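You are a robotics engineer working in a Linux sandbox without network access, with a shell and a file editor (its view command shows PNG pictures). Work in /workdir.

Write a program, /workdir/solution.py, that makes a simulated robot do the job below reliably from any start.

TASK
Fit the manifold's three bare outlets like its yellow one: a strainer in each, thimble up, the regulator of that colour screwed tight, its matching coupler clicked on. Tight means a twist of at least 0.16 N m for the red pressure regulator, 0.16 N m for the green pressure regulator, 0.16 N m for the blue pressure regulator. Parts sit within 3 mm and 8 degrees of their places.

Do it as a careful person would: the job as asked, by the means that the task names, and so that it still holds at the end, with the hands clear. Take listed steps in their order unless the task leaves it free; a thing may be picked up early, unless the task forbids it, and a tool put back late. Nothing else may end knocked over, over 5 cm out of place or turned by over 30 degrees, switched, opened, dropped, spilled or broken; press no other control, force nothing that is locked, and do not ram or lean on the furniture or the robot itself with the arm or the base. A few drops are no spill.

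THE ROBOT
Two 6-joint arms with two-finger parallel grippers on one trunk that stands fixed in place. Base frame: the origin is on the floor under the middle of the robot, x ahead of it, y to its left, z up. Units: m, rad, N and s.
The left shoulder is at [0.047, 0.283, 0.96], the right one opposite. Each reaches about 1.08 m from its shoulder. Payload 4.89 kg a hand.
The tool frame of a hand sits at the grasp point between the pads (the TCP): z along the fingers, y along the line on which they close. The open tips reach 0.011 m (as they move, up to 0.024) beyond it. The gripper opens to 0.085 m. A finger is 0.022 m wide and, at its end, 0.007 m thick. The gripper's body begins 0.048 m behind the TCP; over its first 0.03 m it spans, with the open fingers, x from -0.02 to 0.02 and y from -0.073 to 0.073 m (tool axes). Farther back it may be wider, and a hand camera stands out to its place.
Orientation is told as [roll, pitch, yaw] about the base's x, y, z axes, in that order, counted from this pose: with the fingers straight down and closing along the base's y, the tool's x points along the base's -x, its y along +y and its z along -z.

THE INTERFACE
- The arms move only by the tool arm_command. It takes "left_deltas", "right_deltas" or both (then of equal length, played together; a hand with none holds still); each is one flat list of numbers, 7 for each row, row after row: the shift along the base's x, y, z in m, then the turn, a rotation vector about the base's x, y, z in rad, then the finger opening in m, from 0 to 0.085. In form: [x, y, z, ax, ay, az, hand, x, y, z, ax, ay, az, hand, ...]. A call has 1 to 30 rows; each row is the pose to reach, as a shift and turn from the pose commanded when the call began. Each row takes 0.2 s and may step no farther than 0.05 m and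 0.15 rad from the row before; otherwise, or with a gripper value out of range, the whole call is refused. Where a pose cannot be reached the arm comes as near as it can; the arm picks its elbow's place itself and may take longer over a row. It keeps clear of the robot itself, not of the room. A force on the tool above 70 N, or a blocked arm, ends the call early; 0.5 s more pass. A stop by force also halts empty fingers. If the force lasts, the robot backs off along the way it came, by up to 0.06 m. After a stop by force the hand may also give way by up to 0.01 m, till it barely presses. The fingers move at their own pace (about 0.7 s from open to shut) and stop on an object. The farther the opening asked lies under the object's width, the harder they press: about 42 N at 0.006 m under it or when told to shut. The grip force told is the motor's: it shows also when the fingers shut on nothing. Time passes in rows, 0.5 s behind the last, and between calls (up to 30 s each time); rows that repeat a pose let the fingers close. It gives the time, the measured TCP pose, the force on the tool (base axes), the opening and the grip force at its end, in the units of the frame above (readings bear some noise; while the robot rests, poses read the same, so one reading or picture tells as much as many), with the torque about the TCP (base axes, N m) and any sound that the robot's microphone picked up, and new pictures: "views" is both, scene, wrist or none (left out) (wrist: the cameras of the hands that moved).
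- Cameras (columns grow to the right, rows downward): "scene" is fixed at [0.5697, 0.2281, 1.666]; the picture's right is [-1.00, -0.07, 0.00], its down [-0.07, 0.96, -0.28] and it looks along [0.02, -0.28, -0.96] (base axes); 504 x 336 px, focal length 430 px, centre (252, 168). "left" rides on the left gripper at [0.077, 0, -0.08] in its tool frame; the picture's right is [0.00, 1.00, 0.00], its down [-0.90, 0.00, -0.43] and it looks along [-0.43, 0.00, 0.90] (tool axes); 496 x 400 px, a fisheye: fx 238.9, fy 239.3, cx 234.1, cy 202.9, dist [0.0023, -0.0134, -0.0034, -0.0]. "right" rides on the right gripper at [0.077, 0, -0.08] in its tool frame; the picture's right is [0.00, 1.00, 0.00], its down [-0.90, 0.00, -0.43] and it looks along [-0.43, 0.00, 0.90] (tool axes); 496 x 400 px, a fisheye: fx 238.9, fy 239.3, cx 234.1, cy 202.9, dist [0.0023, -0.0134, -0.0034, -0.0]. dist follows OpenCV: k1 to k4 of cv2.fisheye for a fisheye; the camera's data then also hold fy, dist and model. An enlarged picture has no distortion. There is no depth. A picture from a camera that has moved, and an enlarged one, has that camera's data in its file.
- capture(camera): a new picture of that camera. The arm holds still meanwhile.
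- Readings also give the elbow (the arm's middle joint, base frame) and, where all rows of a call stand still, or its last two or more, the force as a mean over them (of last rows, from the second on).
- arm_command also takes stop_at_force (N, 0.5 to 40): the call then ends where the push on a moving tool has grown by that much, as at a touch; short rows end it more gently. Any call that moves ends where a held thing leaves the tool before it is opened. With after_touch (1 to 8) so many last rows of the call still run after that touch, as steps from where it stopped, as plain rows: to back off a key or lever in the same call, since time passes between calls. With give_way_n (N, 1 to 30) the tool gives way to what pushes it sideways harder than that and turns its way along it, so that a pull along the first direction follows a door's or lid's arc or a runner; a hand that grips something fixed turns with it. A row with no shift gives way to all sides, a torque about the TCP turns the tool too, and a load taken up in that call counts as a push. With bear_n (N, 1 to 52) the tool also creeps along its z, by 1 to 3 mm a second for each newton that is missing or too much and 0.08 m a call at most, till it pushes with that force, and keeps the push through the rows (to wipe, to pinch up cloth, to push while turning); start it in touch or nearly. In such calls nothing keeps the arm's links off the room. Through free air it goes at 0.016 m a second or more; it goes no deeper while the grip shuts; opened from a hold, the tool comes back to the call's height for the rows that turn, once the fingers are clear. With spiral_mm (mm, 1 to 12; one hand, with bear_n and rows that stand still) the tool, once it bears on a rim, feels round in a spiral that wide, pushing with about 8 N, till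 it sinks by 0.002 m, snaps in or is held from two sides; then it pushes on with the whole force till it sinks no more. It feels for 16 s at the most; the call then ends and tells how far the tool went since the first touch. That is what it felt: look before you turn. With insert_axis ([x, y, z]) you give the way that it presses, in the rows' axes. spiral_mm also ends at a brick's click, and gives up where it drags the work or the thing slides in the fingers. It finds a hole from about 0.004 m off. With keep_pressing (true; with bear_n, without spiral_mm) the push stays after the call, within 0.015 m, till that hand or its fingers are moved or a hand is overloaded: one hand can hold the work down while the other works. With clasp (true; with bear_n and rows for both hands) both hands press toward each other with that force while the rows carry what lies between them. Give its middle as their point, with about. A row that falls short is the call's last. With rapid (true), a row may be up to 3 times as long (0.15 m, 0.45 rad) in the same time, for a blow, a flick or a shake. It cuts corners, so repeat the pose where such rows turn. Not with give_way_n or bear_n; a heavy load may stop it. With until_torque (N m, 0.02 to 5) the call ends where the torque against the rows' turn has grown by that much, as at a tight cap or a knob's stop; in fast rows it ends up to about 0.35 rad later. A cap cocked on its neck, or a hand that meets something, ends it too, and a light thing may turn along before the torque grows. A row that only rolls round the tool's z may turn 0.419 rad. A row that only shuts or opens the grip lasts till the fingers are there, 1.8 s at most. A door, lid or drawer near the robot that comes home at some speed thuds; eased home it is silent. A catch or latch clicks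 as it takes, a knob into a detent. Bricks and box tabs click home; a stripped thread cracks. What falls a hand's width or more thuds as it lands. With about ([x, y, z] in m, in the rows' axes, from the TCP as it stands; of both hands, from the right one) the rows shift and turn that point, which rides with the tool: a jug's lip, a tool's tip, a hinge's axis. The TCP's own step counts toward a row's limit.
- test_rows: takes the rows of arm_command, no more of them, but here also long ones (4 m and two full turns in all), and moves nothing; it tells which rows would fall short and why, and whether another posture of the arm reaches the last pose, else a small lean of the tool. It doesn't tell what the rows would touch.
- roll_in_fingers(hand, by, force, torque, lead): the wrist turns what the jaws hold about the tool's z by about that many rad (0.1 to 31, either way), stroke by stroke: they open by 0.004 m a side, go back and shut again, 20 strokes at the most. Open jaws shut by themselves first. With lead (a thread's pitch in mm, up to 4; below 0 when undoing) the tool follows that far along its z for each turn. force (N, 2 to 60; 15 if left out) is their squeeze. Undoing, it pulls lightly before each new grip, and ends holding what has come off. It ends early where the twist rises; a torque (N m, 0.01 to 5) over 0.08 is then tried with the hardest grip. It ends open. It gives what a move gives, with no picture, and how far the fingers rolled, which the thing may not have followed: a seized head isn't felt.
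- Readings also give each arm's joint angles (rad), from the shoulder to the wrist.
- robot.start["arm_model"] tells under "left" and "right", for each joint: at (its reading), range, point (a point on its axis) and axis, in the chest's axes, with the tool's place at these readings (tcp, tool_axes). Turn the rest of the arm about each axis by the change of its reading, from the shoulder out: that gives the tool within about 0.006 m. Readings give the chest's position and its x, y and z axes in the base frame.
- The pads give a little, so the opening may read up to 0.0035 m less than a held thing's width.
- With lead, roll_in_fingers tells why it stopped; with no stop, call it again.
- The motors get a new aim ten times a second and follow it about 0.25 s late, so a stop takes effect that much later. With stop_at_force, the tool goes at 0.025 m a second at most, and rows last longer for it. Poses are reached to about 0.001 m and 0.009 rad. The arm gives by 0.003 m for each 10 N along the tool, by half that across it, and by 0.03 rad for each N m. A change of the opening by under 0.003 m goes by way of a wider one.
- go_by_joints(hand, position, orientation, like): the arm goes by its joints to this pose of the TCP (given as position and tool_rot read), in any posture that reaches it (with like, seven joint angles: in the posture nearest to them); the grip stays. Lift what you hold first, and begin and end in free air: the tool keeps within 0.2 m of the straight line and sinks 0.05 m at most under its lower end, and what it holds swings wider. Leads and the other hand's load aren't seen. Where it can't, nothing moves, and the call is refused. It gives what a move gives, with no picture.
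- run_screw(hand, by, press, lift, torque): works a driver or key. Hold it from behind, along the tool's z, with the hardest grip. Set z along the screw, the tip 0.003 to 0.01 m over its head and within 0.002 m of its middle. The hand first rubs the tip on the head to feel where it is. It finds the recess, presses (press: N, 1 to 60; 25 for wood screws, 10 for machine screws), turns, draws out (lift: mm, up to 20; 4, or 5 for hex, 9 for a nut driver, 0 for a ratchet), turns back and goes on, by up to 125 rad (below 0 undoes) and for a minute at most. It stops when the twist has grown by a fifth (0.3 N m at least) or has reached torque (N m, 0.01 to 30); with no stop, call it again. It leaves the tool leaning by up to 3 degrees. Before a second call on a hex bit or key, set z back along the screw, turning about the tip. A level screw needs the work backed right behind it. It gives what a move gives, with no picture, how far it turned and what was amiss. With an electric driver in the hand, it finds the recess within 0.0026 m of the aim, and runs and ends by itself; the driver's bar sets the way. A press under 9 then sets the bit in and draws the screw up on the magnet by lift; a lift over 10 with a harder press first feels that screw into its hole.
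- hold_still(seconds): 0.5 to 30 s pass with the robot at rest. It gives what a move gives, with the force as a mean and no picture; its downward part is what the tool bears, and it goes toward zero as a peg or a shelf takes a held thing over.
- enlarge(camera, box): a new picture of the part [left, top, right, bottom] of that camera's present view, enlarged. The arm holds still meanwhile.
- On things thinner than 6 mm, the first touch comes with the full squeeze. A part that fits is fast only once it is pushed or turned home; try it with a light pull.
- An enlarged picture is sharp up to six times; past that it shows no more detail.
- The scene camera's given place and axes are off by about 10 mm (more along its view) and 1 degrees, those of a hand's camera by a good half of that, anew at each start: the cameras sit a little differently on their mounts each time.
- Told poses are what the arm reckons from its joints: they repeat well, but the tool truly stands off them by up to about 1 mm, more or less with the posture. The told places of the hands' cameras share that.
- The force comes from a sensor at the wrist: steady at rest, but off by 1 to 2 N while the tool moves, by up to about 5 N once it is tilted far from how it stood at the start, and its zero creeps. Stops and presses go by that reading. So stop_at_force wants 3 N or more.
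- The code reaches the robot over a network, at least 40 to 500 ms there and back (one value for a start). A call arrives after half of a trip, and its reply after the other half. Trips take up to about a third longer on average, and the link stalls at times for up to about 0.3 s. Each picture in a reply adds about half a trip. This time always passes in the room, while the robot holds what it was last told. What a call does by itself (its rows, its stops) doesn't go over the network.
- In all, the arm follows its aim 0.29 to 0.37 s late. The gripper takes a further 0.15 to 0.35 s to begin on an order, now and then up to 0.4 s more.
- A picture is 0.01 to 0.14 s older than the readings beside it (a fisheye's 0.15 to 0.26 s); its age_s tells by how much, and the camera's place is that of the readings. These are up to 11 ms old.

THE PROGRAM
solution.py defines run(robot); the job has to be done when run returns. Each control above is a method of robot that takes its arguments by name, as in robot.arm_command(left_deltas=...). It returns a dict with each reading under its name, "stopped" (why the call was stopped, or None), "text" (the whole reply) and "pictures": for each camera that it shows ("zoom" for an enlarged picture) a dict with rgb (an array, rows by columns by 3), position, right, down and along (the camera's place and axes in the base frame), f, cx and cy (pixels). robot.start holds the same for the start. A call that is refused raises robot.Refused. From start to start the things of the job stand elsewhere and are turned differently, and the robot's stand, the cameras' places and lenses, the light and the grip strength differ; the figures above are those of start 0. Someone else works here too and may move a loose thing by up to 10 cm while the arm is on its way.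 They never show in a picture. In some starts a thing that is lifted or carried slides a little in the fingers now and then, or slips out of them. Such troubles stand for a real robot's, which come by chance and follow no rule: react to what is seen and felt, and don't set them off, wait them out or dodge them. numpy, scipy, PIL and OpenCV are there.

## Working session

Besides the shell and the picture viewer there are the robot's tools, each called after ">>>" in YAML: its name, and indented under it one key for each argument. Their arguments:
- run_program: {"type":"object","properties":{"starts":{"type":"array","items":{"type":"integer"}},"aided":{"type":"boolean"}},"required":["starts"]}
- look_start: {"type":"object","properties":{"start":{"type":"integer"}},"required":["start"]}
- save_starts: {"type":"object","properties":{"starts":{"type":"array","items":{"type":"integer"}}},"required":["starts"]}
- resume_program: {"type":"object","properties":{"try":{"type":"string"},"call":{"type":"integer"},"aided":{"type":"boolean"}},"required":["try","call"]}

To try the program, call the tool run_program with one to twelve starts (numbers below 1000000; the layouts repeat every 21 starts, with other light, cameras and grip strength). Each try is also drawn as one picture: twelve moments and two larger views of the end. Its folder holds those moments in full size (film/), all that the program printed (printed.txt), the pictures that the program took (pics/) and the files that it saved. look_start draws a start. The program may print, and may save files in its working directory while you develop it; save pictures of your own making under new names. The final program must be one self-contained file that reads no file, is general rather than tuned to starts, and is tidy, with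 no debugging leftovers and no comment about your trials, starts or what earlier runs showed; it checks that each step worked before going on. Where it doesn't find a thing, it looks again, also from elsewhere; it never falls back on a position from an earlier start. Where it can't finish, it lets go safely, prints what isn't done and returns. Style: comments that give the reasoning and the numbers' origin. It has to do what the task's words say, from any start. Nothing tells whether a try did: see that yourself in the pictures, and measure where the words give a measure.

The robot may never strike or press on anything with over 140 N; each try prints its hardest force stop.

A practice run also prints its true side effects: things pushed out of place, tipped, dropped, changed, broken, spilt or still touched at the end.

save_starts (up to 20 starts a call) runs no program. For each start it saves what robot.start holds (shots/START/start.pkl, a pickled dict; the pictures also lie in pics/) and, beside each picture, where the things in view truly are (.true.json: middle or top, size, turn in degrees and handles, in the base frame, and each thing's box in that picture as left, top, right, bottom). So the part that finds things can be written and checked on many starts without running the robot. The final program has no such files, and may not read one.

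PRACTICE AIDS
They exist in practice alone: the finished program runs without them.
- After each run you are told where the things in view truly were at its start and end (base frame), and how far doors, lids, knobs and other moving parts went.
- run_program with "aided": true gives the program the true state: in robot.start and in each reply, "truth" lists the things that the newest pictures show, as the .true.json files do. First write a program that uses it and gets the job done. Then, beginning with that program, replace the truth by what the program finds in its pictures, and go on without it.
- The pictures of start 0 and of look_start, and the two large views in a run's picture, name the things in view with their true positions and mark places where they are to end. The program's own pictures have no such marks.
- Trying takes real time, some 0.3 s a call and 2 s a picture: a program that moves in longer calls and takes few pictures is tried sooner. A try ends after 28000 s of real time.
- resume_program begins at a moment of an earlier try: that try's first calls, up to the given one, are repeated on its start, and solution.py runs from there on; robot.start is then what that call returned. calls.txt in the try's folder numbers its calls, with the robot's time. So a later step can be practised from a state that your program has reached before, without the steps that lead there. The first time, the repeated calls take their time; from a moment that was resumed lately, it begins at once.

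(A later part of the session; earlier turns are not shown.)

```bash
cd /workdir; cat dev/p2_hand.py dev/p3_bench.py
```

```text
# -------------------------------------------------------------------- hands

DOWN = np.diag([-1.0, 1.0, -1.0])       # the tool's axes with the fingers straight down
TIPS = 24 * MM                          # how far the tips lie beyond the TCP, up to 40 mm open
HALF_PAD = 11 * MM
ROW_SHIFT, ROW_TURN = 0.04, 0.135       # a little under what a row may step
STIFFNESS = 1.8 / MM                    # N/m that a command past a hard contact presses with

# The arm's sizes, as robot.start["arm_model"] gives them.
PAN_AXIS = np.array([0.06, 0.42, 0.96])
WRIST_ASIDE, WRIST_LINK, TOOL_LENGTH = 0.134, 0.100, 0.242
WORK_STRETCH, FULL_STRETCH = 0.80, 0.812    # of 0.817: the elbow stays bent by 0.4 or 0.2 rad
MOST_ROLL = 2.7                         # the last joint ends at 3.05 rad


class Trouble(Exception):
    """A step went wrong; whoever catches this looks again and tries anew."""


@dataclass(eq=False)
class Pose:
    """A pose of the TCP with the closing line level; tilt leans the wrist to the camera's side."""
    position: np.ndarray
    yaw: float
    tilt: float = 0.0

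    def axes(self):
        return turn(self.yaw * UP) @ turn([0.0, -self.tilt, 0.0]) @ DOWN

    def place(self, points):
        """Points of the tool frame, in the base frame."""
        return self.position + points @ self.axes().T

    def shifted(self, shift):
        return replace(self, position=self.position + shift)

    def at_height(self, height):
        return self.shifted((height - self.position[2]) * UP)

    def path_to(self, goal, stride=ROW_SHIFT):
        shift, spin, lean = goal.position - self.position, goal.yaw - self.yaw, goal.tilt - self.tilt
        count = int(max(np.linalg.norm(shift) / stride, np.hypot(spin, lean) / ROW_TURN)) + 1
        return [Pose(self.position + share * shift, self.yaw + share * spin, self.tilt + share * lean)
                for share in np.arange(1, count + 1) / count]


def grip_pose(part, yaw, tilt):
    """The pose that holds an upright part; a tilt dips one corner of the pads, so they stay higher."""
    pose = Pose(part.at(HANDLING[part.shape].grip + HALF_PAD * abs(np.sin(tilt))), yaw, tilt)
    return pose.shifted(-TIPS * pose.axes()[:, 2])


def hand_blocks(opening):
    """The hand as blocks (x, y, z from and to) in the tool frame, measured in pictures of it."""
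    y = opening / 2 / MM
    finger = [(-11, 11, y, y + 7, -14, 24),         # pad
              (-7, 7, y + 7, y + 13, -23, 18),      # its backing
              (-14, 14, y, y + 31, -40, -17),       # knuckle
              (-14, 14, 0, y + 38, -56, -40),       # links
              (-14, 14, 0, 69, -95, -56)]
    other = [(x0, x1, -y1, -y0, z0, z1) for x0, x1, y0, y1, z0, z1 in finger]
    body = [(-20, 20, -42, 42, -105, -49),          # palm
            (-38, 38, -38, 38, -170, -105),         # motor
            (-55, -30, -16, 16, -125, -85),         # plug
            (30, 65, -15, 15, -125, -95),           # the camera's bracket
            (65, 100, -15, 15, -115, -80),          # camera
            (-60, 60, -60, 60, -300, -170)]         # wrist
    return np.reshape(finger + other, (-1, 3, 2)) * MM, np.reshape(body, (-1, 3, 2)) * MM


@lru_cache
def hand_points(opening):
    """Points all over the hand, closer together than the thinnest obstacle is wide."""
    points = []
    for block in np.vstack(hand_blocks(opening)):
        lines = [np.linspace(low, high, 2 + int((high - low) / (8 * MM))) for low, high in block]
        grid = np.array(list(itertools.product(*lines)))
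        points.append(grid[np.isclose(grid[:, :, None], block).any(axis=(1, 2))])
    return np.vstack(points)


class Hand:
    """One arm with its gripper and camera."""

    def __init__(self, robot, side):
        self.robot, self.side, self.reply = robot, side, robot.start
        self.sign = 1 if side == "left" else -1
        self.base = PAN_AXIS * [1, self.sign, 1]
        self.opening = min(self.read("width"), 0.085)
        self.mount, self.gains = np.zeros(6), None
        self.bias = np.zeros(3)     # what this arm reads beyond the arm that was calibrated first
        self.held = None            # the part in the fingers, in the tool frame
        self.lens = robot.start["pictures"][side]
        self.lens_at = self.position(), self.axes()

    def read(self, name):
        return np.array(self.reply[f"{self.side}_{name}"])

    def position(self):
        return self.read("position") - self.bias

    def axes(self):
        return Rotation.from_euler("xyz", self.read("tool_rot")).as_matrix() @ DOWN

    def force(self):
        return self.read("mean force" if f"{self.side}_mean force" in self.reply else "force")

    def pose(self):
        position, axes = self.position(), self.axes()
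        # The yaw counts on from the arm's own heading, as the last joint does.
        heading = self.heading(position)
        yaw = heading + wrapped(np.arctan2(-axes[0, 1], axes[1, 1]) - heading)
        return Pose(position, yaw, np.arctan2(level(yaw) @ axes[:, 2], -axes[2, 2]))

    def heading(self, wrist):
        """The way that the arm points when its wrist is over a place."""
        x, y, _ = wrist - self.base
        return np.arctan2(y, x) + self.sign * np.arcsin(min(WRIST_ASIDE / np.hypot(x, y), 1))

    def reaches(self, pose, stretch=WORK_STRETCH):
        along = pose.axes()[:, 2]
        wrist = pose.position - TOOL_LENGTH * along
        heading = self.heading(wrist)
        aside = level(heading + np.pi / 2)
        arm = wrist - self.base + self.sign * WRIST_ASIDE * aside - WRIST_LINK * unit(np.cross(along, aside))
        return np.linalg.norm(arm) < stretch and abs(pose.yaw - heading) < MOST_ROLL

    def vantage(self, point, height, yaw, tilt=0.0):
        """A pose at a height that points the fingers at a point, or the nearest one in reach."""
        pose = Pose(point - (height - point[2]) * np.tan(tilt) * level(yaw), yaw, tilt).at_height(height)
        for _ in range(100):
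            if self.reaches(pose):
                return pose
            pose = pose.shifted(0.01 * unit((self.base - pose.position) * [1, 1, 0]))
        raise Trouble("no pose in reach to look from")

    # Motion

    def send(self, rows, **options):
        """One call with rows of shift and turn; tells why it ended early, if it did."""
        deltas = [float(value) for row in rows for value in (*row, self.opening)]
        try:
            self.reply = self.robot.arm_command(**{f"{self.side}_deltas": deltas}, **options)
        except self.robot.Refused as refusal:
            raise Trouble(f"a move was refused: {refusal}") from refusal
        if self.held is not None and self.read("width") < HANDLING[self.held.shape].width / 2:
            self.held = None
            raise Trouble("the part slipped out of the fingers")
        return self.reply["stopped"]

    def row_to(self, pose):
        spin = Rotation.from_matrix(pose.axes() @ self.axes().T).as_rotvec()
        return np.r_[pose.position - self.position(), spin]

    def follow(self, path, **options):
        # Still rows at the end let the lagging arm come to rest before it is read or looks.
        path = path + path[-1:] * 2
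        # A call turns by less than half a turn, so that its rotation vectors are unambiguous.
        for calls in np.array_split(path, len(path) // 24 + 1):
            stopped = self.send([self.row_to(pose) for pose in calls], **options)
            if stopped:
                return stopped
        return None

    def go(self, *goals):
        """Moves through free air, stopping at each goal so as not to cut its corner."""
        path = [self.pose()]
        for goal in goals:
            path += path[-1:] + path[-1].path_to(goal)
        stopped = self.follow(path[2:])
        if stopped or np.linalg.norm(self.position() - goals[-1].position) > 5 * MM:
            raise Trouble(f"the {self.side} hand did not get there ({stopped})")

    def feel(self, goal, force):
        """Moves slowly and ends at a touch; tells whether there was one."""
        return bool(self.follow(self.pose().path_to(goal, 5 * MM), stop_at_force=force))

    def nudge(self, shift):
        """Shifts the commanded pose; in contact that changes the push instead of the place."""
        self.send([[*shift, 0, 0, 0]] * 3)

    def settle(self, goal):
        """Reaches a pose to a third of a mm: the joints stick, so each try takes a run-up."""
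        run_up = np.array([3 * MM, 3 * MM, 4 * MM, 0.015, 0.015, 0.015])
        for _ in range(4):
            row = self.row_to(goal)
            if np.hypot(*row[:2]) < 0.3 * MM and np.linalg.norm(row[3:]) < 0.01:
                break
            self.send([row + run_up] * 2 + [row] * 3)

    def set_fingers(self, opening):
        self.opening = opening
        self.nudge(np.zeros(3))

    def ease_off(self, at_rest):
        """Takes the push away, which would else drive the hand down as the fingers open."""
        for _ in range(5):
            push = self.force()[2] - at_rest[2]
            if abs(push) < 2:
                break
            self.nudge(np.clip(push / STIFFNESS, -0.01, 0.01) * UP)

    # The part in the fingers

    def hold(self, part):
        axes = self.axes()
        self.held = replace(part, foot=(part.foot - self.position()) @ axes, axis=part.axis @ axes)

    def load(self):
        """The held part, in the base frame."""
        axes = self.axes()
        return replace(self.held, foot=self.position() + axes @ self.held.foot, axis=axes @ self.held.axis)

    def pose_for(self, foot, yaw):
        """The pose that stands the held part upright on a point."""
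        pose = Pose(foot, yaw, np.arctan2(-self.held.axis[0], -self.held.axis[2]))
        return pose.shifted(-pose.axes() @ self.held.foot)

    def let_go(self):
        opening, self.held = HANDLING[self.held.shape].opening, None
        self.set_fingers(opening)

    def points(self):
        """Points all over the hand and what it holds, in the tool frame."""
        if self.held is None:
            return hand_points(self.opening)
        return np.vstack([hand_points(HANDLING[self.held.shape].width), *self.held.rings()])

    # Pictures

    def view(self, picture):
        view = View(dict(picture, position=picture["position"] - self.bias), self.mount, self.gains)
        pose, (fingers, _) = self.pose(), hand_blocks(self.read("width"))
        view.cover(pose.place(np.array(list(itertools.product(*block)))) for block in fingers)
        return view

    def picture(self):
        return self.view(self.robot.capture(camera=self.side)["pictures"][self.side])

    def zoom(self, point, radius):
        """An enlarged picture of what lies within a radius of a point."""
        position, axes = self.lens_at
        carry = self.axes() @ axes.T
        lens = {key: carry @ self.lens[key] for key in ("right", "down", "along")}
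        lens["position"] = self.position() + carry @ (self.lens["position"] - position)
        camera = Camera({**self.lens, **lens}, self.mount)
        pixel, half = camera.project(point), radius * camera.scale(point)
        box = np.clip([pixel - half, pixel + half], 0, camera.size)
        if (box[1] - box[0]).min() < half / 2:
            raise Trouble("the place to look at is out of view")
        reply = self.robot.enlarge(camera=self.side, box=box.ravel().tolist())
        return self.view(reply["pictures"]["zoom"])


# ---------------------------------------------------------------- the bench

STACK_HEIGHT = 0.150        # of a finished outlet over the bench; nothing near it is taller
BOX_HEIGHT = 0.11           # of the batteries with their terminals


class Bench:
    """What is known to stand on the bench: the manifold, the parts and the dark boxes behind."""

    def __init__(self, outlets):
        self.outlets = {outlet.colour: outlet for outlet in outlets}
        self.middle = np.mean([outlet.foot for outlet in outlets], axis=0)
        self.height = self.middle[2] - RIM_OVER_BENCH
        self.along = unit(outlets[-1].foot - outlets[0].foot)
        side = np.cross(UP, self.along)
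        self.behind = side * np.sign(side @ self.middle)
        self.facing = np.arctan2(self.behind[1], self.behind[0])
        self.fitted = {colour: [] for colour in COLOURS}
        self.fitted["yellow"] = [self.seat(shape, "yellow") for shape in (REGULATOR, COUPLER)]
        self.loose = []
        self.cells = self.spot(*np.mgrid[-0.45:0.45:0.006, 0.04:0.22:0.006])
        self.seen_dark, self.seen_through = np.zeros((2, *self.cells.shape[:2]), bool)

    def spot(self, along, behind):
        """Points of the bench top, counted from the manifold's middle."""
        return (self.middle - RIM_OVER_BENCH * UP + np.multiply.outer(along, self.along)
                + np.multiply.outer(behind, self.behind))

    def seat(self, shape, colour):
        """A part as it will sit on an outlet."""
        foot = self.outlets[colour].foot + HANDLING[shape].home * UP
        return Body(shape, "red" if shape is STRAINER else colour, foot, UP)

    def stack(self, colour):
        return [self.outlets[colour], *self.fitted[colour]]

    def posts(self, along, behind, radius, top):
        spots = self.spot(*np.broadcast_arrays(along, behind)).reshape(-1, 3)
        return np.column_stack(np.broadcast_arrays(*spots[:, :2].T, radius, self.height + top))

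    def note_boxes(self, view):
        """Carves the boxes out of a picture: where light wood shows through, nothing stands."""
        red, green, blue = cv2.split(view.rgb + 6)
        dark = (green < 0.55 * np.percentile(green, 70)) & (red < 1.2 * blue)
        # Closing the mask by 5 pixels fills the white lettering.
        dark = 1 - widen(1 - widen(dark, 5), 5).astype(np.float32)
        for height in (0.0, 0.04, 0.08):
            pixels = view.project(self.cells + height * UP)
            self.seen_dark |= sample(dark * view.clear, pixels) > 0.5
            self.seen_through |= sample((1 - dark) * view.clear, pixels) > 0.5

    def columns(self, without=()):
        """Everything on the bench as upright columns (x, y, radius, top)."""
        pipe = self.posts(np.arange(-0.138, 0.135, 0.008), 0.0, 20 * MM, 42 * MM)
        bolts = self.posts([[-0.072], [0.072]], [-0.027, 0.027], 7 * MM, 9 * MM)
        # A box is at least five cells wide; plank gaps and black nuts are not.
        dark = (self.seen_dark & ~self.seen_through).astype(np.uint8)
        cells = self.cells[cv2.morphologyEx(dark, cv2.MORPH_OPEN, np.ones((5, 5))) > 0]
        boxes = np.column_stack([cells[:, :2], np.tile([5 * MM, self.height + BOX_HEIGHT], (len(cells), 1))])
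        bodies = sum((self.stack(colour) for colour in self.outlets), self.loose)
        return np.vstack([pipe, bolts, boxes, *(body.columns() for body in bodies if body not in without)])

    def mask(self, view, without=(), above=0.0):
        """Covers in a view what is known to be there, except for what lies under a height."""
        columns = self.columns(without)
        view.cover(np.vstack([[x, y, z] + radius * CIRCLE[::2] for z in (self.height, top)])
                   for x, y, radius, top in columns[columns[:, 3] > above])


# A pose costs more with each of these margins that the hand does not keep.
MARGINS = np.array([1.5, 3, 5, 8, 12, 20]) * MM
CROWDING_COSTS = (0.0, 0.1, 0.5, 1.2, 3.0, 7.0, np.inf)


class Room:
    """Maps of how high things stand on the bench, grown by each of the margins."""
    CELL, CELLS = 1.5 * MM, 1000

    def __init__(self, bench, without=()):
        self.corner = bench.middle[:2] - self.CELL * self.CELLS / 2
        self.maps = np.full((len(MARGINS), self.CELLS, self.CELLS), bench.height, np.float32)
        # A clear jug does not show, so the far side of the bench counts as built up.
        far_side = bench.posts(np.arange(-0.6, 0.6, 0.03), 0.245, 0.1, STACK_HEIGHT)
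        columns = np.vstack([bench.columns(without), far_side])
        for x, y, radius, top in columns[np.argsort(columns[:, 3])]:
            centre = np.round(([x, y] - self.corner) / self.CELL * 16).astype(int)
            for margin, heights in zip(MARGINS, self.maps):
                cv2.circle(heights, centre, int((radius + margin) / self.CELL * 16), top + margin, -1, shift=4)

    def overlaps(self, points):
        """For each margin, how far the points would have to rise to keep it."""
        x, y = np.clip((points[:, :2] - self.corner) / self.CELL + 0.5, 0, self.CELLS - 1).astype(int).T
        return (self.maps[:, y, x] - points[:, 2]).max(axis=1)

    def cost(self, pose, opening):
        """How tight a pose is; things stand on the bench, so the way down to it is no tighter."""
        return CROWDING_COSTS[np.count_nonzero(self.overlaps(pose.place(hand_points(opening))) > 0)]
```

```bash
cd /workdir; sed -n 1,420p dev/p4_job.py
```

```text
# ------------------------------------------------------------------ the job

CLEAR_HEIGHT = 0.215        # of the TCP over the bench: a held regulator clears the stacks by 20 mm
HOVER = 0.10                # the same for the tips to clear any loose part by 12 mm
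TILTS = (0.0, 0.1, 0.2, 0.3, 0.4, -0.1, -0.2, -0.3)     # steeper, the pads hold too little of a strainer
TIGHT, TWIST = 0.16, 0.32   # N m: what is asked, and what is aimed at to allow for the sensor's error
GOOD_MATCH = 0.42


@dataclass
class Plan:
    cost: float
    hand: Hand
    tilt: float
    pick_yaw: float
    place_yaw: float


class Job:
    """The steps of the job, with what they have found out so far."""

    def __init__(self, robot):
        self.robot = robot
        self.hands = [Hand(robot, side) for side in ("left", "right")]
        self.calibrated, self.working, self.bench = [], None, None
        self.done = {colour: [] for colour in COLOURS}

    # Getting about

    def park(self, hand):
        self.travel(hand, Pose(np.array([0.45, hand.sign * 0.45, 1.1]), 0.0))

    def use(self, hand):
        """Makes way for a hand."""
        if hand is not self.working:
            self.park(*(other for other in self.hands if other is not hand))
            self.working = hand

    def travel(self, hand, goal):
        """Goes up, across and down, no higher than it takes to clear everything by the widest margin."""
        start = hand.pose()
        if self.bench is None:
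            hand.go(goal)
            return
        room, points, floor = Room(self.bench), hand.points(), self.bench.height
        height = floor + HOVER
        for pose in start.at_height(floor).path_to(goal.at_height(floor), 0.01):
            placed = pose.place(points)
            # A loose part may have been moved into the way unseen.
            over_parts = floor + REGULATOR.height + 10 * MM - placed[:, 2].min()
            height = max(height, floor + max(room.overlaps(placed)[-1], over_parts))
        corners = [pose.at_height(height) for pose in (start, goal) if pose.position[2] < height - MM]
        hand.go(*corners, goal)

    def nearest_hand(self, point, hands):
        return min(hands, key=lambda hand: apart(hand.base, point))

    # Finding the manifold

    def first_views(self):
        """Pictures that may show the manifold: those at hand, then more and more from elsewhere."""
        for picture in self.robot.start["pictures"].values():
            yield View(picture)
        between = np.mean([hand.position() for hand in self.hands], axis=0)
        for ahead, aside in ((0.2, 0.0), (0.2, 0.25), (0.2, -0.25), (0.0, 0.5), (0.0, -0.5)):
            point = between + [ahead, aside, 0.0]
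            hand = self.nearest_hand(point, self.hands)
            self.use(hand)
            hand.go(hand.vantage(point, between[2], 0.0))
            yield hand.picture()

    def locate(self):
        """Finds the manifold and makes sure of it from above; chance rows of colour score under 0.1."""
        for view in self.first_views():
            score, outlets = find_manifold(view, USUAL_BENCH)
            if score > 0.1:
                rough = Bench(outlets)
                hand = self.nearest_hand(rough.middle, self.hands)
                self.use(hand)
                hand.go(hand.vantage(rough.middle, USUAL_BENCH + 0.28, rough.facing))
                score, outlets = find_manifold(hand.picture(), USUAL_BENCH)
                if score > 0.2:
                    self.bench = Bench(outlets)
                    return
        raise Trouble("the manifold is nowhere to be seen")

    def calibrate(self, hand):
        """Finds how a hand's camera sits, and where the manifold is, from six views of the outlets.

        Turning about the vertical tells where the tool's axis lies in the picture,
        the outlets' spacing tells their distance, and tilting tells their height.
        """
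        bench, views, sightings = self.bench, [], {}
        colours = list(bench.outlets)
        heading = np.arctan2(bench.along[1], bench.along[0])
        # The mount's offset and turn, the manifold's middle and heading, and how sure each is.
        guess = np.r_[np.zeros(6), bench.middle, heading]
        doubts = np.r_[[6 * MM] * 3, [0.01] * 3, [30 * MM] * 3, 0.1]

        def outlet(x, n):
            return Body(OUTLET, colours[n], x[6:9] + (n - 1.5) * OUTLET_SPACING * level(x[9]), UP)

        def sight(view, x, span):
            view.place(x[:6])
            for n in (1, 2, 3):
                seen = match(view, outlet(x, n), span, rise=5 * MM)
                if seen.score > GOOD_MATCH:
                    sightings[view, n] = view.project(seen.foot), view.scale(seen.foot)

        def misses(x):
            for view in views:
                view.place(x[:6])
            return np.ravel([(view.project(outlet(x, n).foot) - pixel) / scale / MM
                             for (view, n), (pixel, scale) in sightings.items()])

        def solve(x):
            # The arm's own errors leave misses of about 0.4 mm.
            return least_squares(lambda x: np.r_[misses(x), 0.4 * (x - guess) / doubts], x,
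                                 loss="soft_l1", f_scale=0.5, x_scale=doubts).x

        self.use(hand)
        hand.opening, x, target = 0.085, guess, outlet(guess, 2).foot
        for yaw, tilt in ((0, 0), (1.3, 0), (1.3, 0.5), (0, 0.6), (-1.3, 0.5), (-1.3, 0)):
            self.travel(hand, hand.vantage(target, bench.height + CLEAR_HEIGHT, bench.facing + yaw, tilt))
            if not views:
                view = hand.picture()
                wood = view.project(bench.spot(*np.mgrid[-0.15:0.15:0.005, -0.14:-0.03:0.005]))
                hand.gains = gains_for(sample(view.picture["rgb"], wood), WOOD)
            views.append(hand.zoom(target, 0.11))
            sight(views[-1], x, 22 * MM)
            x = solve(x)
        sightings.clear()
        for view in views:
            sight(view, x, 4 * MM)
        x = solve(x)
        if len(sightings) < 9 or np.median(np.abs(misses(x))) > 0.8:
            raise Trouble(f"the {hand.side} camera could not be calibrated")
        hand.mount = x[:6]
        if self.calibrated:
            hand.bias = x[6:9] - bench.middle
        else:
            self.bench = Bench([outlet(x, n) for n in range(4)])
        self.calibrated.append(hand)

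    # Finding the parts

    def close_look(self, hand, body, span, without=(), **doubts):
        """Matches a body, whose place is known to within `span`, in an enlarged picture."""
        shape = body.shape
        heights = shape.section[:, 1]
        view = hand.zoom(body.at((heights.min() + heights.max()) / 2), shape.radius + np.ptp(heights) / 3 + span)
        self.bench.mask(view, [body, *without], above=body.at(heights.min())[2])
        if hand.held is not None:
            view.cover(hand.load().slices(), margin=3)
        return match(view, body, span, **doubts)

    def examine(self, hand, wide, colour, point):
        """The part, if any, that makes a patch of colour."""
        shapes = (REGULATOR, COUPLER, STRAINER) if colour == "red" else (REGULATOR, COUPLER)
        guesses = [resting(Body(shape, colour, point, UP), self.bench.height, point, 0.0, np.pi / 2)
                   for shape in shapes]
        guesses = [match_colour(wide, guess, 20 * MM) for guess in guesses]
        if max(guess.score for guess in guesses) < 0.45:
            return None
        view = hand.zoom(point + 0.01 * UP, 0.05)
        self.bench.mask(view)
        best = max((match(view, guess, 6 * MM) for guess in guesses), key=lambda part: part.score)
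        return best if best.score > GOOD_MATCH else None

    def look(self, hand, centre, radius):
        """Brings the list of loose parts up to date round a point of the bench."""
        bench, view = self.bench, hand.zoom(centre, radius)
        clear = view.clear.copy()

        def steep(point):
            return point is not None and apart(point, view.eye) < 1.4 * (view.eye[2] - point[2])

        for part in [part for part in bench.loose if steep(part.foot)]:
            bench.mask(view, [part])
            if view.share_seen(part) > 0.9 and match_colour(view, part, 4 * MM).score < 0.4:
                bench.loose.remove(part)
            view.clear = clear.copy()

        bench.mask(view)
        patches = []
        for colour in COLOURS:
            paint = view.paint[colour] * view.clear
            count, labels, _, centres = cv2.connectedComponentsWithStats(widen(paint > 0.3, 3))
            for n in range(1, count):
                point = view.point_at(centres[n] + 0.5, bench.height + 12 * MM)
                if steep(point):
                    area = paint[labels == n].sum() / (view.scale(point) * MM) ** 2
                    patches.append((area, colour, point, labels == n))
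        # Large patches go first: a regulator's red ring is then not taken for a strainer.
        for area, colour, point, patch in sorted(patches, key=lambda patch: -patch[0]):
            if 20 < area < 3000 and view.clear[patch].mean() > 0.3:
                part = self.examine(hand, view, colour, point)
                if part is not None:
                    # There is one of each kind but for the strainers, and no two stand in one place.
                    bench.loose = [other for other in bench.loose if apart(other.foot, part.foot) > 15 * MM
                                   and (other.kind() != part.kind() or part.shape is STRAINER)] + [part]
                    view.cover(part.slices(), margin=2)

    def look_over(self, point, hands, turned=0.0):
        """Looks down on a point and on both sides of it; the plain picture is too coarse for a strainer."""
        bench, hand = self.bench, self.nearest_hand(point, hands)
        self.use(hand)
        hand.opening = 0.085
        yaw = hand.heading(point) + turned if turned else bench.facing
        self.travel(hand, hand.vantage(point, bench.height + CLEAR_HEIGHT, yaw))
        bench.note_boxes(hand.picture())
        for behind in (-0.09, 0.05):
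            self.look(hand, point + behind * bench.behind, 0.125)

    def survey(self):
        """Calibrates the hands that reach the manifold, and lets each look over its side of the bench."""
        middle = self.bench.middle
        hands = sorted(self.hands, key=lambda hand: apart(hand.base, middle))
        hands = hands[:1] + [hand for hand in hands[1:] if apart(hand.base, middle) < 1.05]
        for hand in hands:
            self.calibrate(hand)
            for along in (-0.27, -0.09, 0.09, 0.27):
                point = self.bench.spot(along, -0.02)
                if self.nearest_hand(point, hands) is hand:
                    self.look_over(point, hands)

    def search(self, kind, last_seen):
        """Looks for a part that is not where it was seen: round that place, then everywhere."""
        bench = self.bench
        places = [] if last_seen is None else [(last_seen * [1, 1, 0] + bench.height * UP, 0.0)]
        # Turned far round, the camera stands over the far side and sees behind the manifold.
        for behind, turned in ((-0.02, 0.0), (0.02, 2.2), (-0.12, -1.2)):
            row = bench.spot(np.array([0.0, -0.18, 0.18, -0.36, 0.36]), behind)
            near = bench.middle if last_seen is None else last_seen
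            places += [(point, turned) for point in sorted(row, key=lambda point: apart(point, near))]
        for point, turned in places:
            self.look_over(point, self.calibrated, turned)
            if any(part.kind() == kind for part in bench.loose):
                return True
        return False

    # Planning

    def yaw_costs(self, hand, room, part, tilt):
        """The yaws at which a hand might hold a part, and what each costs; out of reach is endless."""
        yaws = hand.heading(part.foot) + np.arange(-2.6, 2.61, 0.13)
        costs = np.full(len(yaws), np.inf)
        for n, yaw in enumerate(yaws):
            pose = grip_pose(part, yaw, tilt)
            if hand.reaches(pose) and hand.reaches(pose.at_height(self.bench.height + CLEAR_HEIGHT), FULL_STRETCH):
                costs[n] = room.cost(pose, HANDLING[part.shape].opening)
        return yaws, costs

    def best_yaw(self, hand, room, part, tilt):
        yaws, costs = self.yaw_costs(hand, room, part, tilt)
        # Other things equal, the camera stays on the robot's side, with the clearest view.
        costs += 0.4 * np.abs(yaws - self.bench.facing)
        return costs.min(), yaws[costs.argmin()]

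    def plan(self, part, goal, under=()):
        """The easiest way to take a part to a goal; the tilt stays, as the part has to stay upright."""
        here, there = Room(self.bench, [part]), Room(self.bench, [part, *under])
        best = Plan(np.inf, None, 0.0, 0.0, 0.0)
        for tilt, hand in itertools.product(sorted(TILTS, key=abs), self.calibrated):
            cost = 5 * abs(tilt) + 0.5 * (hand is not self.working)
            if cost < best.cost:
                pick, pick_yaw = self.best_yaw(hand, here, part, tilt)
                place, place_yaw = self.best_yaw(hand, there, goal, tilt)
                if cost + pick + place < best.cost:
                    best = Plan(cost + pick + place, hand, tilt, pick_yaw, place_yaw)
        return best

    def free_spot(self, part, hands, near):
        """A part's place on clear bench in front of the manifold, in easy reach and near a point."""
        bench = self.bench
        columns = bench.columns([part])

        def cost(spot):
            gap = np.min(np.linalg.norm(columns[:, :2] - spot[:2], axis=1) - columns[:, 2])
            stretch = max(apart(hand.base, spot) for hand in hands)
            return 20 * max(0.07 - gap, 0) + 10 * max(stretch - 0.82, 0) + apart(spot, near)

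        spots = bench.spot(*np.mgrid[-0.2:0.21:0.02, -0.15:-0.06:0.02]).reshape(-1, 3)
        return replace(part, foot=min(spots, key=cost), axis=UP)

    # Handling a part

    def pick(self, hand, part, yaw, tilt):
        bench, way = self.bench, HANDLING[part.shape]
        self.use(hand)
        hand.opening = way.opening
        self.travel(hand, grip_pose(part, yaw, tilt).at_height(bench.height + HOVER))
        # Somebody may have moved the part or put another beside it, so the last look is from here.
        known = list(bench.loose)
        self.look(hand, part.foot, 0.085)
        if part not in bench.loose:
            raise Trouble("the part is no longer where it was")
        seen = self.close_look(hand, part, 5 * MM)
        if seen.score > GOOD_MATCH:
            part.foot = seen.foot
        pose = grip_pose(part, yaw, tilt)
        if bench.loose != known and Room(bench, [part]).cost(pose, way.opening) > 1:
            raise Trouble("something new stands by the part")
        hand.go(pose.at_height(bench.height + HOVER - 5 * MM))
        bench.loose.remove(part)
        if hand.feel(pose, 6) and hand.position()[2] > pose.position[2] + 2 * MM:
            raise Trouble("the fingers met something on the way down")
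        hand.set_fingers(0.0)
        # The pads give, so the opening reads up to 1.5 mm less than the width that they hold.
        if abs(hand.read("width") + 0.6 * MM - way.width) > 2 * MM:
            raise Trouble("the fingers did not close on the part")
        hand.hold(part)
        hand.held.foot[1] = 0.0     # the fingers have pushed it to their middle

    def check_load(self, hand):
        """Measures how the part sits in the fingers, for it may have slid."""
        part = hand.load()
        view = hand.zoom(part.at(part.shape.height / 2), part.shape.radius + part.shape.height / 3 + 6 * MM)
        seen = match(view, part, 8 * MM, rise=2 * MM, lean=0.05)
        if seen.score > GOOD_MATCH:
            hand.hold(seen)

    def insert(self, hand, colour, yaw):
        """Sets the held part on an outlet; a coupler is also clicked home."""
        bench, shape = self.bench, hand.held.shape
        way, stack = HANDLING[shape], bench.stack(colour)
        rim = stack[0].foot.copy()
        # From 30 mm over its entry the part leaves the seat in view.
        self.travel(hand, hand.pose_for(rim + (way.entry + 30 * MM) * UP, yaw))
        self.check_load(hand)
        under = stack[-1] if shape is COUPLER else stack[0]
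        seen = self.close_look(hand, under, 3 * MM, stack[:stack.index(under)], rise=0.5 * MM)
        if seen.score > GOOD_MATCH:
            rim[:2] = seen.foot[:2]

        def pose(height):
            return hand.pose_for(rim + height * UP, yaw)

        def depth():
            return hand.load().foot[2] - rim[2]

        hand.go(pose(way.entry + 6 * MM))
        hand.settle(pose(way.entry + 6 * MM))
        at_rest = hand.force()
        rest = THREAD_START if shape is REGULATOR else way.home
        # A chamfer's knock can end the move early, so it goes on while it gets deeper.
        for _ in range(3):
            before = depth()
            hand.feel(hand.pose().shifted((rest - 5 * MM - before) * UP), 6)
            hand.ease_off(at_rest)
            if depth() < way.inside or depth() > before - MM:
                break
        if depth() > way.inside:
            hand.send([np.zeros(6)] * 3, bear_n=8, spiral_mm=4, insert_axis=[0, 0, -1])
            hand.ease_off(at_rest)
        if depth() > way.inside:
            raise Trouble("the part did not go in")
        if shape is COUPLER:
            self.click(hand, at_rest, depth() - way.home)
        else:
            hand.feel(hand.pose().shifted(-8 * MM * UP), 6)
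            hand.ease_off(at_rest)
        part = replace(hand.load(), foot=rim + rest * UP, axis=UP)
        hand.let_go()
        bench.fitted[colour].append(part)

    def click(self, hand, at_rest, way_left):
        """Pushes a coupler home: it snaps at about 16 N, and slides in the fingers from about 34 N."""
        hand.feel(hand.pose().shifted(-(way_left + 24 / STIFFNESS) * UP), 22)
        snapped = "snap" in hand.reply["text"]
        hand.ease_off(at_rest)
        if not snapped:
            raise Trouble("the coupler did not click")

    def put_down(self, hand, spot, yaw):
        """Stands the held part on the bench."""
        self.travel(hand, hand.pose_for(spot + 15 * MM * UP, yaw))
        self.check_load(hand)
        hand.go(hand.pose_for(spot + 8 * MM * UP, yaw))
        at_rest = hand.force()
        hand.feel(hand.pose_for(spot - 6 * MM * UP, yaw), 4)
        hand.ease_off(at_rest)
        part = hand.load()
        hand.let_go()
        self.bench.loose.append(resting(part, self.bench.height, part.foot, 0.0, np.pi / 2))

    # Screwing

    def plan_strokes(self, colour):
        """The hand and tilt that give the longest stroke round a regulator, and that stroke's yaws."""
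        regulator, room = self.bench.seat(REGULATOR, colour), Room(self.bench, self.bench.stack(colour))
        options = []
        for tilt, hand in itertools.product(TILTS[:5], self.calibrated):
            yaws, costs = self.yaw_costs(hand, room, regulator, tilt)
            for free, stroke in itertools.groupby(zip(yaws, costs), key=lambda entry: entry[1] < 5):
                stroke = [yaw for yaw, _ in stroke][::-1]
                if free and len(stroke) > 4:
                    # The seconds that all strokes take: 6 for each new grip, and a tilt is worth avoiding.
                    seconds = 6 * THREAD_TURN / (stroke[0] - stroke[-1]) + 100 * tilt + 15 * (hand is not self.working)
                    options.append((seconds, hand, tilt, stroke))
        if not options:
            raise Trouble("there is no room to turn the regulator")
        return min(options, key=lambda option: option[0])[1:]

    def screw(self, colour):
        """Runs a regulator down with a light grip, which slips before it can strip, and then tightens it."""
        stack, way = self.bench.stack(colour), HANDLING[REGULATOR]
        hand, tilt, yaws = self.plan_strokes(colour)
        regulator, rim = stack[-1], stack[0].foot[2]
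        self.use(hand)
        hand.opening = way.opening
        above = grip_pose(regulator, yaws[len(yaws) // 2], tilt).shifted(60 * MM * UP)
        self.travel(hand, above)
        seen = self.close_look(hand, regulator, 4 * MM, stack, rise=0.5 * MM)
        if seen.score < GOOD_MATCH:
            raise Trouble("the regulator does not show on its outlet")
        regulator.foot[:2] = seen.foot[:2]
        pitch = (THREAD_START - way.home) / THREAD_TURN
```

```bash
cd /workdir; sed -n 420,530p dev/p4_job.py; cat dev/p5_run.py; cat dev/debug.py
```

```text
        pitch = (THREAD_START - way.home) / THREAD_TURN

        def arc(yaws, push=0.0):
            return [grip_pose(regulator, yaw, tilt).shifted(-push / STIFFNESS * UP) for yaw in yaws]

        def twist():
            # The torque about the regulator's axis, which a tilted hand's TCP is beside.
            lever = hand.position() - regulator.foot
            return (hand.read("wrist_torque") + np.cross(lever, hand.force()))[2]

        hand.feel(arc([above.yaw])[0], 6)
        turned = 0.0
        while turned < 2 * THREAD_TURN:
            hand.follow(arc(np.linspace(hand.pose().yaw, yaws[0], 2 + int(abs(yaws[0] - hand.pose().yaw) / ROW_TURN))[1:]))
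            at_rest, slack = hand.force(), twist()
            hand.set_fingers(way.width - 3 * MM)
            hand.nudge(-4 / STIFFNESS * UP)
            hand.follow(arc(yaws[1:]), until_torque=0.1)
            stroke = yaws[0] - hand.pose().yaw
            turned += stroke
            regulator.foot[2] = max(regulator.foot[2] - pitch * stroke, rim + way.home)
            print("stroke", stroke, turned, twist(), slack, hand.force(), hand.read("finger_force"), hand.position())
            reached = 0.0
            if twist() - slack > 0.08 or turned > 1.2 * THREAD_TURN:
                hand.set_fingers(0.0)
                # The twist grows by about 12 N m a radian once the nut is seated.
                for _ in range(12):
                    if reached > TWIST:
                        break
                    pose = hand.pose()
                    hand.follow(arc([pose.yaw - 0.02]))
                    reached = twist() - slack
                    print("  tighten", reached, hand.pose().yaw)
            hand.ease_off(at_rest)
            hand.set_fingers(way.opening)
            if reached > TWIST:
                regulator.foot[2] = rim + way.home
                return
        raise Trouble("the regulator does not get tight")

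    def inspect(self, hand, colour):
        """Draws the hand off an outlet and checks that its last part sits as it should."""
        stack = self.bench.stack(colour)
        part, pose = stack[-1], hand.pose()
        hand.go(pose.shifted((part.shape.height + 10 * MM) * UP))
        seen = self.close_look(hand, part, 4 * MM, stack, lean=0.05)
        return seen

    # The whole job

    def next_move(self, shape, colours, failures):
        """Of the parts that are still to go on these outlets, the easiest, with its outlet and plan."""
        bench = self.bench
        parts = sorted((part for part in bench.loose if part.shape is shape), key=lambda part: part.foot @ bench.along)
        if shape is STRAINER:
            # Strainers are all alike, so they go to the outlets in the order in which they stand.
            pairs = zip(parts, sorted(colours, key=lambda colour: bench.outlets[colour].foot @ bench.along))
        else:
            pairs = [(part, part.colour) for part in parts if part.colour in colours]
        moves = [(part, colour, self.plan(part, bench.seat(shape, colour), bench.stack(colour)))
                 for part, colour in pairs]
        return min(moves, key=lambda move: min(move[2].cost, 50) + 5 * failures[move[1]], default=None)

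    def fit(self, part, colour, plan):
        if plan.hand is None:
            # No one grip serves for both places, so the part is first stood where it is easy to get at.
            spot = self.free_spot(part, self.calibrated, self.bench.outlets[colour].foot)
            plan = self.plan(part, spot)
            if plan.hand is None:
                raise Trouble("there is no room to grip the part")
            self.pick(plan.hand, part, plan.pick_yaw, plan.tilt)
            self.put_down(plan.hand, spot.foot, plan.place_yaw)
            return
        self.pick(plan.hand, part, plan.pick_yaw, plan.tilt)
        self.insert(plan.hand, colour, plan.place_yaw)
        if part.shape is REGULATOR:
            self.screw(colour)
        self.inspect(self.working, colour)
        self.done[colour].append(part.shape)

    def recover(self):
        """Gets the working hand empty and clear after a step went wrong."""
        hand = self.working
        if hand.held is not None:
            part = hand.load()
            spot = self.free_spot(part, [hand], part.foot)
            _, yaw = self.best_yaw(hand, Room(self.bench), spot, hand.pose().tilt)
            self.put_down(hand, spot.foot, yaw)
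        elif hand.opening == 0:
            hand.set_fingers(float(hand.read("width")) + 10 * MM)

    def stage(self, shape, earlier):
        """Puts one kind of part on every outlet that is ready for it."""
        failures, last_seen = dict.fromkeys(COLOURS, 0), None
        while colours := [colour for colour in COLOURS if self.done[colour] == earlier and failures[colour] < 6]:
            colour = colours[0]
            try:
                move = self.next_move(shape, colours, failures)
                if move is None:
                    if not self.search(self.bench.seat(shape, colour).kind(), last_seen):
                        failures[colour] += 3
                    continue
                colour, last_seen = move[1], move[0].foot
                self.fit(*move)
            except Trouble as trouble:
                print(f"{shape.name} for the {colour} outlet: {trouble}")
                failures[colour] += 1
                self.recover()


def run(robot):
    job = Job(robot)
    job.locate()
    job.survey()
    steps = [STRAINER, REGULATOR, COUPLER]
    for n, shape in enumerate(steps):
        job.stage(shape, steps[:n])
    job.park(job.working)
    print({colour: [shape.name for shape in done] for colour, done in job.done.items()})


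# ======================================================= practice-only logging
import pickle, time as _time
np.set_printoptions(suppress=True, precision=4, linewidth=200)
_N = {"pic": 0, "robot": None, "t": 0.0, "calls": 0}
_SHEET = []


def log(*a):
    print("[%6.1f #%d]" % (_N["t"], _N["calls"]), *a, flush=True)


def _fmt(b):
    return "%s %s %s ax%s s%.2f" % (b.colour, b.shape.name, np.round(b.foot * 1000, 1), np.round(b.axis, 2) if b.axis[2] < 0.9999 else "", b.score)


class _Spy:
    def __init__(s, robot):
        s.r = robot; s.start = robot.start; s.Refused = robot.Refused; s.truth = None

    def __getattr__(s, name):
        def call(**kw):
            o = getattr(s.r, name)(**kw)
            _N["calls"] += 1; _N["t"] = o.get("time_s", _N["t"])
            for p in o.get("pictures", {}).values():
                p["n"] = _N["calls"]
            if o.get("truth"): s.truth = o["truth"]
            extra = [l for l in o["text"].split("\n") if l.startswith("heard")]
            opts = {k: v for k, v in kw.items() if not k.endswith("deltas")}
            if name == "arm_command" and (o["stopped"] or extra or opts):
                h = "left" if "left_deltas" in kw else "right"
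                log("   ", opts, "->", o["stopped"], extra, o[h + "_position"], "F", o.get(h + "_mean force", o[h + "_force"]), "T", o[h + "_wrist_torque"], "w", o[h + "_width"],
                    [l for l in o["text"].split("\n") if not l.startswith(("left", "right", "chest", "time_s", "heard", "stopped"))])
            return o
        return call


def _tile(view, bodies, text, size=248):
    im = np.clip(view.rgb, 0, 255).astype(np.uint8)[:, :, ::-1].copy()
    im[view.clear == 0] = im[view.clear == 0] * 0.6 + np.array([60, 0, 60])
    for b in bodies:
        f = b.frame(); pts, _ = b.shape.contour((view.eye - b.foot) @ f)
        for u in view.project(b.foot + pts @ f.T):
            if abs(u).max() < 3000: cv2.circle(im, tuple(int(x) for x in u), 1, (0, 255, 255), -1)
    cv2.imwrite("v%04d_%d.jpg" % (view.picture.get("n", 0), _N["pic"]), cv2.putText(im, text, (3, 40), 0, 0.7, (255, 255, 255), 2)); _N["pic"] += 1


_match, _match_colour = match, match_colour
_LAST = {}


def match_colour(view, body, span):
    r = _match_colour(view, body, span); _LAST["c"] = r.score
    return r


def match(view, body, span, **doubts):
    r = _match(view, body, span, **doubts)
    _LAST.setdefault("all", []).append((view, r, _LAST["c"], body))
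    return r


def _wrap(cls, name, after=None, before=None):
    f = getattr(cls, name)

    def g(self, *a, **k):
        if before: before(self, *a, **k)
        try:
            r = f(self, *a, **k)
        except Trouble as e:
            log("TROUBLE in", name, e); raise
        if after: after(self, r, *a, **k)
        return r
    setattr(cls, name, g)


def _flush(tag):
    views = {}
    for v, r, c, b in _LAST.pop("all", []): views.setdefault(v, []).append((r, c, b))
    for v, L in views.items():
        if tag == "cal": L = L[-3:]
        log("  ", tag, "pic", v.picture.get("n"), " | ".join("%s c%.2f d%s" % (_fmt(r), c, np.round((r.foot - b.foot) * 1000, 1)) if tag != "cal" else "%s c%.2f s%.2f d%s" % (r.colour, c, r.score, np.round((r.foot - b.foot) * 1000, 1)) for r, c, b in L))
        best = max(L, key=lambda x: x[0].score)
        _tile(v, [x[0] for x in L] if tag == "cal" else [best[0]], "%s %.2f c%.2f" % (tag, best[0].score, best[1]))


def _after_look(self, r, hand):
    log("look", hand.side, "; ".join("%s%s(%.0f,%.0f)" % (p.colour[0], p.shape.name[0], *p.foot[:2] * 1000) for p in self.bench.loose))


_find = find_manifold
def find_manifold(view, bench):
    r = _find(view, bench); log("manifold %.2f" % r[0], [(o.colour, o.foot) for o in r[1]][::3]); return r


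_zoom = Hand.zoom
def _zoom2(self, point, radius):
    v = _zoom(self, point, radius)
    if radius > 0.08: _LAST["wide"] = v
    return v
Hand.zoom = _zoom2


def _look_done(self, r, hand, *a):
    _after_look(self, r, hand); _tile(_LAST["wide"], [], "wide")


_wrap(Job, "calibrate", lambda s, r, h: (_flush("cal"), log("calibrated", h.side, "mount", np.round(h.mount * 1000, 1), "bias", np.round(h.bias * 1000, 1), "middle", s.bench.middle, "gains", h.gains)))
_wrap(Job, "examine", lambda s, r, h, w, c, p: _flush("exam"))
_wrap(Job, "close_look", lambda s, r, *a, **k: _flush("close"))
_wrap(Job, "look", _look_done)
for _name in ("pick", "insert", "screw", "inspect", "put_down", "recover", "check_load", "stand_up", "search"):
    if hasattr(Job, _name):
        _wrap(Job, _name, lambda s, r, *a, _name=_name, **k: _flush(_name), lambda s, *a, _name=_name, **k: log("==", _name, [_fmt(x) if isinstance(x, Body) else getattr(x, "side", None) or (("%s cost %.1f tilt %.2f yaws %.2f %.2f" % (x.hand.side, x.cost, x.tilt, x.pick_yaw, x.place_yaw)) if isinstance(x, Plan) else getattr(x, "name", x)) for x in a]))

_wrap(Job, "pick", lambda s, r, h, *a: log("   held", h.held.foot * 1000, h.held.axis, "w", h.read("width"), h.read("finger_force")))
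_wrap(Job, "check_load", lambda s, r, h, *a: log("   held", h.held.foot * 1000, h.held.axis, "w", h.read("width")))
_wrap(Hand, "let_go", None, lambda s: log("   let go at", _fmt(s.load()), "F", s.force()))
_wrap(Hand, "settle", lambda s, r, g: log("   settled", s.row_to(g) * 1000))
_wrap(Job, "fit", None, lambda s, p, c, x: log("=== FIT", _fmt(p), "->", c, x.hand and "%s cost %.1f tilt %.2f yaws %.2f %.2f" % (x.hand.side, x.cost, x.tilt, x.pick_yaw, x.place_yaw)))
_wrap(Job, "plan_strokes", lambda s, r, c: log("   strokes", r[0].side, r[1], round(r[2][0], 2), round(r[2][-1], 2)))
_run, _init = run, Job.__init__
def _job_init(self, robot):
    _init(self, robot); _N["job"] = self
Job.__init__ = _job_init


def run(robot):
    t = _time.time()
    try:
        _run(_Spy(robot))
    finally:
        _flush("end")
        b = _N["job"].bench
        if b is not None:
            pickle.dump(dict(columns=b.columns(), dark=b.seen_dark, through=b.seen_through, middle=b.middle, along=b.along,
                             loose=[(p.colour, p.shape.name, p.foot, p.axis) for p in b.loose],
                             hands={h.side: (h.mount, h.bias, h.gains) for h in _N["job"].hands}), open("state.pkl", "wb"))
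        log("end, real seconds", round(_time.time() - t), "cpu", round(_time.process_time()))
```

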